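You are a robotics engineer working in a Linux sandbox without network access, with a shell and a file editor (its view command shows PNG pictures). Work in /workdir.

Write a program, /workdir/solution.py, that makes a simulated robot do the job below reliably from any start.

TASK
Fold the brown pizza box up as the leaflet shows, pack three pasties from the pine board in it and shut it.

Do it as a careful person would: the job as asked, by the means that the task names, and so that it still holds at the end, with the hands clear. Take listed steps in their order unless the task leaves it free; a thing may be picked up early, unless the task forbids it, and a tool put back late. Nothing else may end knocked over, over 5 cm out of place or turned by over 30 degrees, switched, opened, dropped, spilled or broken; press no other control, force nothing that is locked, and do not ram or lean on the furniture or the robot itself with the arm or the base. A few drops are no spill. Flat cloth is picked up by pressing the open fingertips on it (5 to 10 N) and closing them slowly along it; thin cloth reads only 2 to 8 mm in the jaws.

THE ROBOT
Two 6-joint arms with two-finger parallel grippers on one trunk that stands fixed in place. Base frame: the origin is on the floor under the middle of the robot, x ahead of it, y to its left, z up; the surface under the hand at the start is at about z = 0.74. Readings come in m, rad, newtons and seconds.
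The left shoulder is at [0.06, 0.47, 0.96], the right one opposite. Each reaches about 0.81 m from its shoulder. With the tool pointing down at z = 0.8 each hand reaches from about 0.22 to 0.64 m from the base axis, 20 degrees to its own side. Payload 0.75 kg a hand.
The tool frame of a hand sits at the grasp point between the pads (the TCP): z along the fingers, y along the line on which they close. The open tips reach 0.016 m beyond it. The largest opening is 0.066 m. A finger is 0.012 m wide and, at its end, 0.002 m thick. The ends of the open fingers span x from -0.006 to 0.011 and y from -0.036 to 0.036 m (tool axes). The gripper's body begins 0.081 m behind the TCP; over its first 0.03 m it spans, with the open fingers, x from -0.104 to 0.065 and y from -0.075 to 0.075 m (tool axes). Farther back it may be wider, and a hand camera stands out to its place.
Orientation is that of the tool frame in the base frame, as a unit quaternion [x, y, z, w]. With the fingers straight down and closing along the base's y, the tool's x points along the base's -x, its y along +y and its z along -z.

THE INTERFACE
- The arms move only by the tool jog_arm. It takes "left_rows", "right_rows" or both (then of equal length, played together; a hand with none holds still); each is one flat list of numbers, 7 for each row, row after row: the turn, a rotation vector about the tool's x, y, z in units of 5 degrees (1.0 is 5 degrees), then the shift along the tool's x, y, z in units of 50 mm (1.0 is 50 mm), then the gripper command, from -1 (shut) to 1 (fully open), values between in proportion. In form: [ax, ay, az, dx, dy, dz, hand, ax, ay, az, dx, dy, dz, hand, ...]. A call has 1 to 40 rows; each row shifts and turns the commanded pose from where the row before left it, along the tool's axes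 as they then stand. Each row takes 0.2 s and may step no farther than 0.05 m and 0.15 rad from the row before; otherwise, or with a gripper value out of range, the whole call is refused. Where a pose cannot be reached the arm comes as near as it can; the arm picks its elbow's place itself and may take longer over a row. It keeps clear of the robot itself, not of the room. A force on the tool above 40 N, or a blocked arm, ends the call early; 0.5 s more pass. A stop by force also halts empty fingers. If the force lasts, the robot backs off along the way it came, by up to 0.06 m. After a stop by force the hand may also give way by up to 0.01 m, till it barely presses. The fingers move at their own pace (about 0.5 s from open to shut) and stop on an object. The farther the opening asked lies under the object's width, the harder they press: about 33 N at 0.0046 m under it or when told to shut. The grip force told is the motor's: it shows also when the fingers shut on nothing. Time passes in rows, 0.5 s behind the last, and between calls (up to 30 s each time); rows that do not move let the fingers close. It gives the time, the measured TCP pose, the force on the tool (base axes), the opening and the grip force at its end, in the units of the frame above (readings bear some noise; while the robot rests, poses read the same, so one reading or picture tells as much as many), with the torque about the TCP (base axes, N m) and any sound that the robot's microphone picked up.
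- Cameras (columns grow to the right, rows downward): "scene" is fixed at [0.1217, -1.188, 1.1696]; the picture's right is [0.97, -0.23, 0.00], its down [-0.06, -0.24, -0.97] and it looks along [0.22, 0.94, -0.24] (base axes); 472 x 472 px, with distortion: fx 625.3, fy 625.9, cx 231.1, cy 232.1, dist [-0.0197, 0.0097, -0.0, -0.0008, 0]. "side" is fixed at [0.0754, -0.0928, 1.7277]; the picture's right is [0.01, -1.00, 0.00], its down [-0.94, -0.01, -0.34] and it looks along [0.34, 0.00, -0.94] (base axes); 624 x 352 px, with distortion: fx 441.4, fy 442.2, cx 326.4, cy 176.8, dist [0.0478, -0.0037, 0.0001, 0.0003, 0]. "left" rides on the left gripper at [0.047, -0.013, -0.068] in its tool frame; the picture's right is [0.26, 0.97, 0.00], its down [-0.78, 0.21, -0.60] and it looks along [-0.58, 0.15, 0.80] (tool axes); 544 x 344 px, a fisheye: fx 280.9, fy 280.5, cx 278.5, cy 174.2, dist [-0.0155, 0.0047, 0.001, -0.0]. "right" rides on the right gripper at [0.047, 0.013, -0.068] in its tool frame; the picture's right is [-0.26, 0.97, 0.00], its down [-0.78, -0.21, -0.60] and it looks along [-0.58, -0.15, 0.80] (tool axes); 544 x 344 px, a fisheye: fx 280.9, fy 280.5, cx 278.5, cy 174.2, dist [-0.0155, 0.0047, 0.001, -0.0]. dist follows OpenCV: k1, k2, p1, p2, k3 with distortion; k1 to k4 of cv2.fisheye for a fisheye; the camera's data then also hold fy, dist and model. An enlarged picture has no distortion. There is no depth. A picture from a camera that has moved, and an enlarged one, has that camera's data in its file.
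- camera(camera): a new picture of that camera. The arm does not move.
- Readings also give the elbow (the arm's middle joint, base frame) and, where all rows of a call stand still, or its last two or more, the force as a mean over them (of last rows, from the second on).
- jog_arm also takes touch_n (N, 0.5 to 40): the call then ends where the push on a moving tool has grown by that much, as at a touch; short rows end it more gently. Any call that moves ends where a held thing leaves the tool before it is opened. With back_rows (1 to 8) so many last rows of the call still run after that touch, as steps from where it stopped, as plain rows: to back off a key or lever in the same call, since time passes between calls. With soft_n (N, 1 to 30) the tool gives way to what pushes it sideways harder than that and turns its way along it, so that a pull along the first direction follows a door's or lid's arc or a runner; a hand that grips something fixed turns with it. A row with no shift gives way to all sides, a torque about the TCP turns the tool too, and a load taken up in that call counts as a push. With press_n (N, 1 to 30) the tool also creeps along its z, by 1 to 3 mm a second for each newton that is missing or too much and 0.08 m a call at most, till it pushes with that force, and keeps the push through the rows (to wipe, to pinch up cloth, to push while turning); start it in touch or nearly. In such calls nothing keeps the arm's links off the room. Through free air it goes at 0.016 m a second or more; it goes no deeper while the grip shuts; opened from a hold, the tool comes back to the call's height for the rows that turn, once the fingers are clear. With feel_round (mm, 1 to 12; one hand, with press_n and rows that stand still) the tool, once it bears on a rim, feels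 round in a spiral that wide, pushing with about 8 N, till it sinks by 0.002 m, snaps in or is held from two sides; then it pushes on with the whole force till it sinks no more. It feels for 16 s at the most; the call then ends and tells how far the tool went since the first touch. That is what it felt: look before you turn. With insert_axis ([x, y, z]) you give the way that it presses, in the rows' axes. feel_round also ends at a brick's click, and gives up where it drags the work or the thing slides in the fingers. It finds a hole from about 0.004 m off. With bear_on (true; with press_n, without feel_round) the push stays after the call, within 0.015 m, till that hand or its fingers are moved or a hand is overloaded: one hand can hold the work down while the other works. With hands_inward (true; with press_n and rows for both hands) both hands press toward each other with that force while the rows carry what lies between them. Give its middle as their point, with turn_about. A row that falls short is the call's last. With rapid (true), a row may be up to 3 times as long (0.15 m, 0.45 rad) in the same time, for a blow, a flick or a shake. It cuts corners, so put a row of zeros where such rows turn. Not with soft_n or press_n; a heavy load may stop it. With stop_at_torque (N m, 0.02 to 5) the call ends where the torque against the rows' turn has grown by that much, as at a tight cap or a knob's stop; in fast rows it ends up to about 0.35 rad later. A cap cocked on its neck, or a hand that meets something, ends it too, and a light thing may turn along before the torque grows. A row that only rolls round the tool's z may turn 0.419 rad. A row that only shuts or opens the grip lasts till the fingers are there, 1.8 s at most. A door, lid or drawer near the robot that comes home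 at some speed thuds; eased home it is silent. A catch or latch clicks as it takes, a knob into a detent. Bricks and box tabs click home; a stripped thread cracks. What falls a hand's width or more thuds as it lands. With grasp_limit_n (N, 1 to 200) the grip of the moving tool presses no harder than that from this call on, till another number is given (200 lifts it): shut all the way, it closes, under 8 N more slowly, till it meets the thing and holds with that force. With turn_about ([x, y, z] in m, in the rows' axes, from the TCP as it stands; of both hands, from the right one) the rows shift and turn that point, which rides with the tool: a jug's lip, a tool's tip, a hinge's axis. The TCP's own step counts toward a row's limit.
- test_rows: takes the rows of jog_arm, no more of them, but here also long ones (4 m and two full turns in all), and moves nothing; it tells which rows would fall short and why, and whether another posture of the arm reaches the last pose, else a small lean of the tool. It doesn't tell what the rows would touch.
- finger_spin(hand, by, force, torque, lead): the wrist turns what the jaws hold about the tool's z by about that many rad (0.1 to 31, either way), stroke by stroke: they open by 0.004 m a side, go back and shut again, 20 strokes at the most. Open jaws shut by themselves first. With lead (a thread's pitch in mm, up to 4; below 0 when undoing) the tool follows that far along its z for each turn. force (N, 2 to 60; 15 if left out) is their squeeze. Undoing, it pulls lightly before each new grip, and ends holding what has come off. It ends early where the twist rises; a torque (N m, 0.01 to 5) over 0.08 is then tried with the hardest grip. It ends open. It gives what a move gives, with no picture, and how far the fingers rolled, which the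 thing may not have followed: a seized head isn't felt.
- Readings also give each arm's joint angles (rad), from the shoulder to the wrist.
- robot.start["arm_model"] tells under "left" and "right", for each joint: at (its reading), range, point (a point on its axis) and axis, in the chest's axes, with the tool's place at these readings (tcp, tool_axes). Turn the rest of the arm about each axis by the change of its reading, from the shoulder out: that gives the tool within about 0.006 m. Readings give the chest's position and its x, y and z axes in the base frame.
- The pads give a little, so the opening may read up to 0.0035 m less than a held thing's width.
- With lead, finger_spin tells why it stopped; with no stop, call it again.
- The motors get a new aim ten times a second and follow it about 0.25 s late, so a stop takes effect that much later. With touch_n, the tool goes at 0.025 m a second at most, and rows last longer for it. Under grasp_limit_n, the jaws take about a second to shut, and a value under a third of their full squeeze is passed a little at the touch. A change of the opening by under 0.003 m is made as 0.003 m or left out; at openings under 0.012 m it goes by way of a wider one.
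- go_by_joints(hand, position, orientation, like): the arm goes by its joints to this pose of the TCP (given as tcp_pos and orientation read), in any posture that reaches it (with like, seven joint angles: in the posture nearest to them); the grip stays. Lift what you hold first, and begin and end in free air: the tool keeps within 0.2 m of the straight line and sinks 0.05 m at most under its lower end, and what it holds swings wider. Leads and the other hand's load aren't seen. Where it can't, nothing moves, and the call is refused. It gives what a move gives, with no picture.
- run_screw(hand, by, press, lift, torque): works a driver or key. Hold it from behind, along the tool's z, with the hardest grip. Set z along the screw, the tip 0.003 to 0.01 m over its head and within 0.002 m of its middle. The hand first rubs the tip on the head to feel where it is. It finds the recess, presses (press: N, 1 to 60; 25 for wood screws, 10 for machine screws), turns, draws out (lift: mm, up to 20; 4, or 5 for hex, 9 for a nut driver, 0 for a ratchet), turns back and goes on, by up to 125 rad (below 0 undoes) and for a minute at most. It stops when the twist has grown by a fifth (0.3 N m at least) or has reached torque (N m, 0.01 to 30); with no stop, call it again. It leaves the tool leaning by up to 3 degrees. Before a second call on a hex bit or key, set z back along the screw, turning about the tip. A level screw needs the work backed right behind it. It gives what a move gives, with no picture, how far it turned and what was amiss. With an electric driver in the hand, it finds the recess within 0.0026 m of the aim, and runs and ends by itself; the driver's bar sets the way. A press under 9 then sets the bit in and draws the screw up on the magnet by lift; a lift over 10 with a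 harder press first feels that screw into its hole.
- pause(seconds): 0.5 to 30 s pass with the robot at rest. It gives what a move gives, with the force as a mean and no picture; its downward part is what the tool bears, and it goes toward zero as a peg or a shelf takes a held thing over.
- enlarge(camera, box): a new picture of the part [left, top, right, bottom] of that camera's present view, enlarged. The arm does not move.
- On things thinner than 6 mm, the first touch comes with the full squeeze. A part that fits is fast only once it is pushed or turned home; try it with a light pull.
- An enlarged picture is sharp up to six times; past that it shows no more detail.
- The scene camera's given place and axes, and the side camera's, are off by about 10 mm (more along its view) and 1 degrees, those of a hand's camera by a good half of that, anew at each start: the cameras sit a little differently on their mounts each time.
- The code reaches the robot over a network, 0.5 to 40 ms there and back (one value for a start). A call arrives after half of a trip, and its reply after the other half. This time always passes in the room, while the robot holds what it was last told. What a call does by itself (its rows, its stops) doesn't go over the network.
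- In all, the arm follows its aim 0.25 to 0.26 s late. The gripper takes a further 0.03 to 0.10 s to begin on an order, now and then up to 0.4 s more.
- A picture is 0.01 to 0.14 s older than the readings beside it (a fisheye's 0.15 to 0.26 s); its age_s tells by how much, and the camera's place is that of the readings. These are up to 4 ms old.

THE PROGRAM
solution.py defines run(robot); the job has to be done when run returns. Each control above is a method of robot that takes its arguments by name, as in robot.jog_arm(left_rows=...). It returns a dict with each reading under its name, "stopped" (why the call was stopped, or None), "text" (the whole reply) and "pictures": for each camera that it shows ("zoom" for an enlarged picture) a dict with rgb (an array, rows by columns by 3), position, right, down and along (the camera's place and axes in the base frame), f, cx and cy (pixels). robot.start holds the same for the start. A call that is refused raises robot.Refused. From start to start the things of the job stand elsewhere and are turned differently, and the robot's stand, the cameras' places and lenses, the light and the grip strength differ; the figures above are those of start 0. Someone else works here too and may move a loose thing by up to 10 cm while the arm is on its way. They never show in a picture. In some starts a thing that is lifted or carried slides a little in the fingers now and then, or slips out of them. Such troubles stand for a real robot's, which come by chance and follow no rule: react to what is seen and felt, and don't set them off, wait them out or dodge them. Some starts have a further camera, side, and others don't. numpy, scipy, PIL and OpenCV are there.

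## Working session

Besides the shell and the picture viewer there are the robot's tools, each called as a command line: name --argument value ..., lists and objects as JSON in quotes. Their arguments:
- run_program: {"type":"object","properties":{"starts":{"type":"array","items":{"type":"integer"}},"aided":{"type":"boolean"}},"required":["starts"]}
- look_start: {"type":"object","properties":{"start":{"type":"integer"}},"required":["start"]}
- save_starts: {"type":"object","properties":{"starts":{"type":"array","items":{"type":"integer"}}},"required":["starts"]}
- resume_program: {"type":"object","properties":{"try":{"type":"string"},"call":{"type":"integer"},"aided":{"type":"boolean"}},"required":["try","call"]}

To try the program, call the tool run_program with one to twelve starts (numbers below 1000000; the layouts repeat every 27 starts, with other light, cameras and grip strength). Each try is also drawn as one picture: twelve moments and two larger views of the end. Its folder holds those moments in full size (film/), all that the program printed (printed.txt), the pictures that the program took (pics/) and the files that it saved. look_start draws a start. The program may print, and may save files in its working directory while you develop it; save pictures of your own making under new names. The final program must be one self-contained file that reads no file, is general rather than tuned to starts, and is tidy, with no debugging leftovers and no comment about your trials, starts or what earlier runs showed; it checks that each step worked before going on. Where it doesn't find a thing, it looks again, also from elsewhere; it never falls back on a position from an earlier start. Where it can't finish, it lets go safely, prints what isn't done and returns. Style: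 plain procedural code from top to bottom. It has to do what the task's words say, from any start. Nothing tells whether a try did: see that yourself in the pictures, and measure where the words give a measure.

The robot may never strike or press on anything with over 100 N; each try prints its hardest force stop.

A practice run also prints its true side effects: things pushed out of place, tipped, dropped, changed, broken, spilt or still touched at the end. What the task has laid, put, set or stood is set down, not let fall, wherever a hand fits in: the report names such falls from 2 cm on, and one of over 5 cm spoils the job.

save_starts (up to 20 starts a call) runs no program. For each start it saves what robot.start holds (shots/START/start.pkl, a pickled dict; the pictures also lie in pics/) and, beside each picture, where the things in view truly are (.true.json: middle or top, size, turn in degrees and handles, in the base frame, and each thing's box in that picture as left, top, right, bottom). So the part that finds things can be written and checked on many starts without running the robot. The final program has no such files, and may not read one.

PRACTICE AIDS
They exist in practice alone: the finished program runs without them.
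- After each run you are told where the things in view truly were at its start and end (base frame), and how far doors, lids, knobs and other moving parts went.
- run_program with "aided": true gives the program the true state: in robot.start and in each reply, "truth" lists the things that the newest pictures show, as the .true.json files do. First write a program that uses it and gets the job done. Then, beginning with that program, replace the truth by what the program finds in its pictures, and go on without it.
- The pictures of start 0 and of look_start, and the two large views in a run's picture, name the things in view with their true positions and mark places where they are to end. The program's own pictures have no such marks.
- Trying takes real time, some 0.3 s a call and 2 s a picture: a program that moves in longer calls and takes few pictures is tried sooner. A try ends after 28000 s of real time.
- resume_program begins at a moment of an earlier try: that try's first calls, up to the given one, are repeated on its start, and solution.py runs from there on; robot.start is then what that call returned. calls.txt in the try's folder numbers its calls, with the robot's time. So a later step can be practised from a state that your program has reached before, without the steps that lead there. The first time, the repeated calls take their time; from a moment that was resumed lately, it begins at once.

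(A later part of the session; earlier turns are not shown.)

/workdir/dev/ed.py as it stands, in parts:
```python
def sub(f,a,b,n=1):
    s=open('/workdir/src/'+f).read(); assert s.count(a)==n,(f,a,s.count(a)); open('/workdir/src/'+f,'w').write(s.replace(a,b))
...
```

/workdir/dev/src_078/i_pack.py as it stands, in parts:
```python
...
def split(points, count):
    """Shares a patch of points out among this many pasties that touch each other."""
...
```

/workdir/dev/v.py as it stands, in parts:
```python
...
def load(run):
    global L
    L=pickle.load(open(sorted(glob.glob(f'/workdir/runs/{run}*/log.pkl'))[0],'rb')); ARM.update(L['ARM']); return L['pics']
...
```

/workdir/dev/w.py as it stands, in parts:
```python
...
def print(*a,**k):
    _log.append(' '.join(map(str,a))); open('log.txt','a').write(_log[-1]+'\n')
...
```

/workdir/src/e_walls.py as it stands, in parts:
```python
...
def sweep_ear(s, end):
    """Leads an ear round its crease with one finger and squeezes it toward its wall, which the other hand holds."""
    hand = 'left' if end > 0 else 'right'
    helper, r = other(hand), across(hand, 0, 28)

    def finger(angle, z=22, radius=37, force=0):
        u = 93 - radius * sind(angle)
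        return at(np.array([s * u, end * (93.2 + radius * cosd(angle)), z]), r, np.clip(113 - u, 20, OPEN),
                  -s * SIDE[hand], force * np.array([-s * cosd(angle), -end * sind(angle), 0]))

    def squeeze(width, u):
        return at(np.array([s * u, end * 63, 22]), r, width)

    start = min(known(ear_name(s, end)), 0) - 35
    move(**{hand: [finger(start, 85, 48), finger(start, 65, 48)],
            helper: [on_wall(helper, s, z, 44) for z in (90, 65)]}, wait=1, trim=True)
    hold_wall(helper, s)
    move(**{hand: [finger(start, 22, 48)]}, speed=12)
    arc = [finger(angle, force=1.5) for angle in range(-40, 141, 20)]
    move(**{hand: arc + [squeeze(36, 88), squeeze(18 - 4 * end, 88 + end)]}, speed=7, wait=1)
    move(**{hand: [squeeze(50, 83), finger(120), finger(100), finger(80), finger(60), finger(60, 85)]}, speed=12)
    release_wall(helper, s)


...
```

```bash
cd /workdir && cat src/i_pack.py src/k_shut.py
```

```text
# ---------------------------------------------------------------- the pasties

BOARD = 12.0
PASTY = np.array([47.0, 23.0])                            # half its length and half its width
LAYOUT = ((0, 54, 0), (-33, -26, 90), (33, -26, 90))      # u, v and the yaw of a pasty's long axis


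def outline_of(points):
    """Place, yaw and size of a patch of points."""
    axes = np.linalg.eigh(np.cov(points.T))[1][:, ::-1]
    low, high = (points @ axes).min(0), (points @ axes).max(0)
    yaw = (np.degrees(np.arctan2(axes[1, 0], axes[0, 0])) + 40) % 180 - 40
    return dict(place=axes @ (low + high) / 2, yaw=yaw, size=high - low, points=points)


def spread_about(points, place, yaw):
    """How far points lie from a pasty's middle, its edge being 1."""
    return np.linalg.norm((points - place) @ rz(yaw)[:2, :2] / PASTY, axis=1)


def under_fingers(points, place, yaw, width):
    """How many points lie where the fingers come down on either side of a pasty."""
    along, aside = np.abs((points - place) @ rz(yaw)[:2, :2]).T
    return ((along < 12) & (aside > width / 2 - 3) & (aside < width / 2 + 9)).sum()


def points_of(pasties):
    return np.vstack([np.zeros((0, 2))] + [pasty['points'] for pasty in pasties])


def split(points, count):
    """Shares a patch of points out among this many pasties that touch each other."""
    fits = []
    for yaw in range(0, 180, 15 if count > 1 else 180):
        owners = np.argsort(np.argsort(points @ rz(yaw)[:2, 0])) * count // len(points)
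        for _ in range(8):
            parts = [outline_of(points[owners == i]) for i in range(count) if (owners == i).sum() > 20]
            spreads = np.array([spread_about(points, part['points'].mean(0), part['yaw']) for part in parts])
            owners = spreads.argmin(0)
        fits.append(((spreads.min(0) ** 4).sum(), parts))
    return min(fits, key=lambda fit: fit[0])[1]


def pasties_in(picture):
    """The pasties that a picture shows; what reaches over the table's near edge is the floor."""
    cell, corner = 1.5, np.array([195, -560])
    grid = np.mgrid[0:320, 0:520].transpose(1, 2, 0) * cell + corner
    pixels = project(picture, viewpoint(picture, EST['x'])[0], np.dstack([grid, np.full(grid.shape[:2], TABLE + 18)]))
    mask = ndimage.binary_opening(ndimage.binary_fill_holes(sample(picture['pasty'], pixels) > 0.5), iterations=2)
    labels, count = ndimage.label(mask)
    found = []
    for points in [grid[labels == label] for label in range(1, count + 1)]:
        share = len(points) * cell ** 2 / (np.pi * PASTY.prod())
        if 0.2 < share < 3.5 and points[:, 0].min() > corner[0] + 3:
            found += split(points, max(1, int(share + 0.6)))
    return found


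def to_box(points):
    axes, origin = box_frame()
    return (points - origin[:2]) @ axes[:2, :2]


def from_box(u, v, yaw):
    axes, origin = box_frame()
    return origin[:2] + axes[:2, :2] @ (u, v), yaw + known('yaw')


def in_tray(pasty):
    return np.abs(to_box(pasty['place'])).max() < 96


def view_pasties(waypoint, packed):
    """The pasties in the tray, or those outside it, as the right hand sees them from a waypoint."""
    move(right=[waypoint], wait=2, trim=True)
    return [pasty for pasty in pasties_in(snapshot('right')) if in_tray(pasty) == packed]


def on_pasty(place, yaw, z, width, rows=1):
    """A waypoint for the right hand with its jaws across a pasty."""
    return at(np.array([*place, z]), rz(yaw - 90) @ across('right', 0, 5), width, rows=rows, frame=ROOM)


def find_pasty():
    """Finds the next pasty, first one that lies by the box, and looks at it closely till it is seen to lie still."""
    for x, y in ((400, -340), (330, -300), (470, -300), (400, -420)):
        seen = view_pasties(at(np.array([x, y, 220]), across('right', 0, -10), OPEN, frame=ROOM), False)
        pasty = min(seen, key=lambda p: (p['place'][1] < -250, p['place'][0]), default=None)
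        for _ in range(3):
            if pasty is None:
                break
            before = pasty['place']
            seen = view_pasties(on_pasty(before - 40 * rz(pasty['yaw'])[:2, 0], pasty['yaw'], 85, OPEN), False)
            pasty = min(seen, key=lambda p: np.linalg.norm(p['place'] - before), default=None)
            if pasty and np.linalg.norm(pasty['place'] - before) < 15 and pasty['size'][1] < 58:
                return pasty
    raise Trouble('no further pasty was found')


def free_spot(packed):
    """The spot for the next pasty: as in the layout, or as near to that as those in the tray and the reach allow."""
    taken = to_box(points_of(packed))
    options = [(0.1 * i, *spot) for i, spot in enumerate(LAYOUT)]
    options += [(3, u, v, 90) for u in range(-35, 36, 10) for v in range(-30, 41, 10)]
    options += [(3, u, v, 0) for u in range(-30, 31, 10) for v in range(-36, 55, 10) if v < 35 or abs(u) < 15]
    options = [(cost + (spread_about(taken, (u, v), yaw) < 1.1).sum() / 10 + under_fingers(taken, (u, v), yaw, 46) / 3,
                u, v, yaw) for cost, u, v, yaw in options]
    for _, u, v, yaw in sorted(options):
        beyond = on_pasty(*from_box(u, v + 8, yaw), 0, 0)
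        if joints_for('right', beyond['p'], beyond['R'], AIM['right']['q'])[1]:
            return u, v, yaw
    raise Trouble('the tray is out of reach')


def astray(pasty, packed):
    """Whether a pasty lies across the layout's spots, with room for the fingers to take it again."""
    place, yaw = pasty['place'], pasty['yaw']
    fingers = to_box(place + np.outer((-55, 55), rz(yaw)[:2, 1]))
    return min(spread_about(to_box(pasty['points']), spot[:2], spot[2]).max() for spot in LAYOUT) > 1.55 \
        and (fingers > -90).all() and (fingers < (90, 115)).all() and not under_fingers(points_of(packed), place, yaw, OPEN)


def feel_down(place, yaw, top, width):
    """Lowers the right hand in small steps from this height till it just touches; gives the height reached."""
    move(right=[on_pasty(place, yaw, top, width)], speed=10, wait=2, carrying=True)
    free = NOW['reading']['right_force'][2]
    for z in np.arange(top - 1.5, -8, -1.5):
        move(right=[on_pasty(place, yaw, z, width)], wait=2, carrying=True)
        if NOW['reading']['right_force'][2] > np.clip(free, 2.5, 6) + 2.5:
            return z
    raise Trouble('the fingers feel nothing under them')


def take_pasty(pasty):
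    """Makes sure from just above a pasty that it still lies there and takes it with a light grip."""
    place, yaw = pasty['place'], pasty['yaw']
    move(right=[on_pasty(place, yaw, 70, OPEN)])
    seen = view_pasties(on_pasty(place, yaw, 48, OPEN), in_tray(pasty))
    if all(np.linalg.norm(p['place'] - place) > 14 for p in seen) or under_fingers(points_of(seen), place, yaw, OPEN) > 10:
        raise Trouble('the pasty is not between the fingers')
    z = feel_down(place, yaw, BOARD + 30, OPEN)
    if z > BOARD + 9:
        raise Trouble('a finger has come down on something')
    move(right=[on_pasty(place, yaw, z, 0)], wait=8, grasp_limit_n=4)
    if not 30 < opening('right') < 56:
        raise Trouble('the pasty is not in the jaws')


def carry_pasty(pasty, spot):
    """Carries a pasty just over the front wall, unless it is in the tray already, and sets it down at its spot."""
    take_pasty(pasty)
    width, goal = opening('right'), from_box(*spot)
    height, way = (35, []) if in_tray(pasty) else (72, [from_box(spot[0], v, 90) for v in (-145, -40)])
    move(right=[on_pasty(pasty['place'], pasty['yaw'], height, 0)], speed=12, carrying=True)
    move(right=[on_pasty(*place, height, 0) for place in way + [goal]], speed=25, wait=2, trim=True, carrying=True)
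    if opening('right') < 25:
        raise Trouble('the pasty slipped out')
    z = feel_down(*goal, CARD + 8, 0)
    move(right=[on_pasty(*goal, z + 1, width + 8, 4)], wait=1)
    move(right=[on_pasty(*goal, 70, width + 8)], speed=12, grasp_limit_n=200)


def draw_in(points):
    """Takes a pasty that lies or leans with one end against the front wall and draws it clear of the flap's way."""
    u, start = points[:, 0].mean(), max(points[:, 1].max() - 25, -58)

    def jaws(v, z, width, rows=1):
        return at(np.array([u, v, z]), across('right', -u / 5, 0), width, rows=rows)

    move(right=[jaws(start, 95, 62)], wait=1, trim=True)
    move(right=[jaws(start, 14, 62)], speed=10, wait=1)
    move(right=[jaws(start, 14, 0)], wait=8, grasp_limit_n=4)
    width = min(opening('right') + 12, OPEN)
    move(right=[jaws(-10, 14, 0), jaws(-10, 14, width, 4)], speed=6, wait=2)
    move(right=[jaws(-10, 70, width)], speed=12, grasp_limit_n=200)


def fetch_pasty(packed):
    """Packs one more pasty, or first slides the box to where it leaves the fingers room to take it."""
    pasty = find_pasty()
    y = np.clip(pasty['place'][1] + 175, -55, 25)
    if misplaced(380, y, 20, 8):
        shift_box(380, y)
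    else:
        attempt(carry_pasty, pasty, free_spot(packed))


def pack():
    shift_box(380, -55)
    draws = corrections = 0
    for _ in range(18):
        packed = view_pasties(at(np.array([0, -75, 170]), across('right', 0, 0), OPEN), True)
        outlines = [to_box(pasty['points']) for pasty in packed]
        at_wall = [points for points in outlines if points[:, 1].min() < -78 and np.ptp(points[:, 0]) < 66]
        stray = next((pasty for pasty in packed if astray(pasty, packed)), None)
        if at_wall and draws < 3:
            draws += 1
            attempt(draw_in, at_wall[0])
        elif len(packed) >= 3:
            return
        elif stray and corrections < 3:
            corrections += 1
            attempt(carry_pasty, stray, free_spot([pasty for pasty in packed if pasty is not stray]))
        else:
            fetch_pasty(packed)
        inspect()
    raise Trouble('the three pasties are not all in the box')


# ---------------------------------------------------------------- shutting the box

def behind_lid(angle, s, gap, lean, width, push=0, forward=0):
    """A waypoint for the left hand: its front finger on the lid, s from the hinge, the other one behind the box."""
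    point = np.array([0, 96.5, 1.5]) + rx(min(angle, 89)) @ [0, 48.3, 0] + rx(angle) @ [0, s, -1.5 - gap]
    return at(point, lengthwise('left', 0, lean), width, -1, rx(angle) @ [0, 0, push] - [0, forward, 0])


def holding_lid():
    return behind_lid(155, 56, 0, 34, OPEN, 0.5)


def before_box(v, z, lean=45, force=(0, 0), rows=1):
    """A waypoint for the right hand's shut fingers at the front of the box."""
    return at(np.array([0, v, z]), lengthwise('right', 0, lean), 0, 0, (0, *force), rows)


def lead_lid():
    """Leads the lid round till its wings are inside the side walls; the right hand keeps the box from sliding."""
    start = known('back') + known('lid')
    path = [(50, 160, 8, 62, 4), (70, 150, 2, 55, 20), (85, 100, 0, 45, 50, 0.5), (100, 55, 0, 50, OPEN, 1),
            (115, 50, 0, 55, OPEN, 1), (128, 48, 0, 57, OPEN, 1), (140, 50, 0, 49, OPEN, 1), (155, 56, 0, 34, OPEN, 0.5)]
    path = [step for step in path if step[0] > start]
    move(left=[behind_lid(start, 260, 20, 50, 4), behind_lid(start, 215, 30, 62, 4)],
         right=[before_box(-140, 110), before_box(-115, 25)], wait=1, trim=True)
    move(left=[behind_lid(start, 160, 30, 65, 4)], right=[before_box(-100, 25)], speed=15)
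    move(left=[behind_lid(*step) for step in path], speed=10, spin=4,
         right=[before_box(-100, 25, force=(np.interp(step[0], (70, 100, 155), (0, 1.5, 0.5)), 0)) for step in path])


def push_back_wall():
    """Pushes the back wall upright, which takes a lid that is already creased into the tray, and goes on to the lid."""
    def behind(angle, width, lean, gap=0, push=0):
        point = np.array([0, 96.5, 1.5]) + rx(angle) @ [0, 41, -1.5 - gap]
        return at(point, lengthwise('left', 0, lean), width, 1, (0, -push, 0))

    start = known('back')
    move(left=[at(np.array([0, 240, z]), lengthwise('left', 0, 58), 18, 1) for z in (200, 50)],
         right=[before_box(-140, 110), before_box(-115, 25)], wait=1, trim=True)
    move(left=[behind(start - 5, 18, 58, 18)], right=[before_box(-100, 25)], speed=15)
    move(left=[behind(start, 18, 58, 8, 1), behind(87, 18, 58, push=2)], right=[before_box(-100, 25, force=(2, 0))], speed=4)
    move(left=[behind(87, OPEN, 58, push=2), behind(87, OPEN, 46, push=1), holding_lid()],
         right=[before_box(-100, 25, force=(1, 0))], speed=10, spin=3)


def astride(angle, flap, reach=22, push=0):
    """A waypoint for the right hand: one fingertip on the lid, shut to this angle, the other one on the flap."""
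    x = EST['x'].copy()
    x[[SLOT['back'], SLOT['lid'], SLOT['flap']]] = 87, angle - 87, flap
    frames, (axes, origin) = panel_frames(x), box_frame()
    upper, lower = [axes.T @ (r @ [0, v, 0] + t - origin)
                    for (r, t), v in ((frames['lid'], 306), (frames['flap'], 328 + reach))]
    _, dv, dz = upper - lower
    return at(upper, lengthwise('right', 0, np.degrees(np.arctan2(dz, dv))), np.hypot(dv, dz), 1, (0, push, 0))


def tuck_flap():
    """Bends the flap under the lid between the right hand's fingertips, takes both down and presses the lid shut."""
    seen = known('back') + known('lid')
    start = np.clip(seen + 5, 158, 162)
    hover = astride(min(seen, start) - 6, 50)
    move(right=[dict(hover, p=hover['p'] + [0, -15, 35]), hover], wait=1, trim=True)
    steps = ((start, 40), (start, 70, 22, 1), (start, 95, 22, 3), (start, 120, 22, 4), (166, 120, 22, 4), (170, 116, 21, 4),
             (174, 100, 12, 2), (177, 45, 10), (180.5, 0, 8))
    path = [astride(*step) for step in steps]
    move(right=path, speed=4, spin=4, wait=2)
    move(right=[dict(path[-1], p=path[-1]['p'] + shift) for shift in ([0, 0, 15], [0, -30, 80])], speed=15)


def look_at_lid(*outcomes):
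    """Looks down on the lid's front edge; tells whether the lid is down."""
    move(right=[at(np.array([-20, -130, 170]), across('right', 0, 10), OPEN)], wait=2, trim=True)
    loosen(4, 1)
    likely = [dict(back=89, lid=lid, flap=flap) for lid, flap in ((90, 88), (75, 60), (62, 60))]
    if not judge([snapshot('right')], likely + list(outcomes), 5):
        inspect(*likely, *outcomes, spread=5)
    return known('back') + known('lid') > 171


def close_lid():
    """Shuts the lid; the left hand stays over it till it is seen to stay down, so the wings cannot come out again."""
    if known('lid') < 20:
        lead_lid()
    else:
        push_back_wall()
    move(right=[before_box(-150, 40), before_box(-170, 150, 20)])
    for _ in range(4):
        if look_at_lid():
            break
        if known('back') + known('lid') < 137:
            raise Trouble('the wings have not gone into the tray')
        move(left=[holding_lid()], speed=6)
        attempt(tuck_flap, hands=['right'])
    move(left=[behind_lid(155, 56, 5, 34, OPEN), behind_lid(178, 10, 110, 20, OPEN)])


def shut():
    for _ in range(4):
        shift_box(380, -55)
        attempt(close_lid)
        expect('lid', 90)
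        move(left=[lookout('left')])
        if look_at_lid(*[dict(back=back, lid=lid, flap=60) for back, lid in ((70, 55), (50, 50), (48, 25), (32, 2))]):
            return
    raise Trouble('the lid does not stay shut')
```

```bash
cd /workdir && cat > dev/e2.py <<'EOF'
import sys,pickle,glob,os,re,numpy as np
for d in [d for r in sys.argv[1:] for d in sorted(glob.glob(f'/workdir/runs/{r}*'))]:
    if not os.path.exists(d+'/marks.pkl'): continue
    M=pickle.load(open(d+'/marks.pkl','rb')); L=pickle.load(open(d+'/log.pkl','rb'))['log']
    o=d.split('/')[-1]
    for k,m in M.items():
        mm=re.match(r'sweep_ear(-?1)(-?1)#',k)
        if not mm: continue
        s,e=int(mm[1]),int(mm[2]); h='left' if e>0 else 'right'; nm=('far' if s>0 else 'near')+(' back ear' if e>0 else ' front ear')
        E=[x for x in L if m['n']<x['n']<=m['n']+9]
        if not E: continue
        sq=min(E,key=lambda x:x['r'][h+'_width'])
        o+=f" | {nm[0]}{nm.split()[1][0]} w{sq['r'][h+'_width']*1e3:.1f} g{sq['r'][h+'_finger_force']:.0f} {sq['truth'].get(nm)}->{E[-1]['truth'].get(nm)}"
    print(o)
EOF
python dev/e2.py 065 067 074 085
```

```text
065_start1 | ff w20.2 g0 -2.4->86.5 | fb w12.2 g1 165.8->84.8 | nf w19.8 g0 -9.3->83.5 | nb w13.7 g0 168.9->88.9
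065_start5 | ff w20.1 g0 -1.1->82.8 | fb w13.9 g0 165.7->87.0 | nf w19.4 g0 -6.8->83.4 | nb w14.3 g1 168.4->88.7
065_start6 | ff w20.1 g0 -1.0->86.3 | fb w14.3 g1 167.5->87.2 | nf w19.8 g0 -12.5->81.2 | nb w13.7 g0 167.8->87.9
065_start7 | ff w19.5 g0 -1.0->83.8 | fb w13.8 g0 167.8->87.7 | nf w20.0 g0 -18.9->80.8 | nb w13.8 g1 168.8->88.7
067_start10 | ff w20.3 g0 -1.0->87.2 | fb w14.3 g0 166.6->87.1 | nf w19.9 g0 -13.0->81.6 | nb w14.0 g0 168.2->88.1
067_start11 | ff w19.9 g0 -6.4->83.9 | fb w13.9 g1 167.8->88.7 | nf w19.5 g0 -12.4->83.2 | nb w14.1 g0 168.7->89.2
067_start13 | ff w19.8 g0 -1.1->86.0 | fb w14.2 g0 170.2->88.4 | nf w19.8 g0 -11.7->81.6 | nb w14.2 g0 169.3->88.9
067_start14 | ff w19.9 g0 -5.3->84.3 | fb w12.3 g1 164.6->84.0 | nf w19.6 g0 -12.7->83.1 | nb w14.2 g0 168.6->88.1
067_start15 | ff w20.0 g0 -0.9->83.9 | fb w13.9 g0 170.6->89.0 | nf w20.3 g0 -11.7->84.5 | nb w13.6 g1 165.4->86.9
067_start16 | ff w20.0 g0 -1.1->87.1 | fb w13.6 g0 169.7->88.2 | nf w19.6 g0 -10.8->82.6 | nb w13.6 g0 169.5->88.4
067_start17 | ff w20.0 g0 -1.6->87.7 | fb w13.9 g0 168.9->87.8 | nf w19.8 g0 -9.7->83.9 | nb w14.5 g0 167.8->88.3
067_start18 | ff w20.2 g0 -1.0->86.5 | fb w14.0 g0 167.9->87.8 | nf w19.7 g0 -7.9->81.2 | nb w13.7 g0 166.2->88.1
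074_start1 | ff w20.2 g0 -1.1->87.1 | fb w14.0 g0 163.8->85.5 | nf w20.2 g0 -12.8->85.1 | nb w14.4 g0 170.2->89.1
074_start127 | ff w20.0 g0 -1.0->84.4 | fb w14.2 g0 165.0->86.8 | nf w20.0 g0 -15.5->84.0 | nb w14.0 g1 162.3->85.2
074_start22 | ff w20.1 g0 -0.9->84.5 | fb w13.9 g0 168.6->88.1 | nf w20.1 g0 -11.1->83.5 | nb w13.6 g0 168.2->88.3
074_start23 | ff w20.2 g0 -1.0->85.1 | fb w14.0 g0 170.5->89.2 | nf w20.2 g0 -10.5->82.2 | nb w14.4 g0 168.4->88.6
085_start232 | ff w20.4 g0 -1.0->89.1 | fb w19.0 g0 -1.0->80.4 | nf w20.3 g0 -7.0->84.0 | nb w13.4 g1 163.0->81.7
085_start236 | ff w19.7 g0 -7.0->87.4 | fb w21.1 g0 -6.9->79.2 | nf w19.7 g0 -13.1->81.0 | nb w15.3 g0 167.8->86.9
085_start303 | ff w19.8 g0 -2.3->88.3 | fb w20.9 g0 -2.0->77.9 | nf w19.6 g0 -9.1->80.3 | nb w20.5 g0 -9.1->80.8
085_start305 | ff w20.2 g0 -1.0->87.1 | fb w19.1 g0 -1.0->81.0 | nf w19.8 g0 -12.7->80.3 | nb w19.0 g0 -12.8->81.3
085_start307 | ff w20.4 g0 -3.4->86.4 | fb w19.0 g0 -3.3->80.9 | nf w19.6 g0 -10.5->82.6 | nb w19.0 g0 -10.6->82.6
085_start309 | ff w20.2 g0 -1.0->86.2 | fb w20.9 g0 -1.0->84.7 | nf w20.2 g0 -9.8->81.3 | nb w19.8 g0 -9.9->79.5
```

```bash
cd /workdir && python - <<'EOF'
import sys; sys.path.insert(0,'dev')
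from ed import *
sub('e_walls.py','''squeeze(18 - 4 * end, 88 + end)]}, speed=7, wait=1)''','''squeeze(17 - 5 * end, 88 + end)]}, speed=7, wait=2 + end)''')
EOF
cp dev/dev_solution.py solution.py
```

```text
(no output)
```

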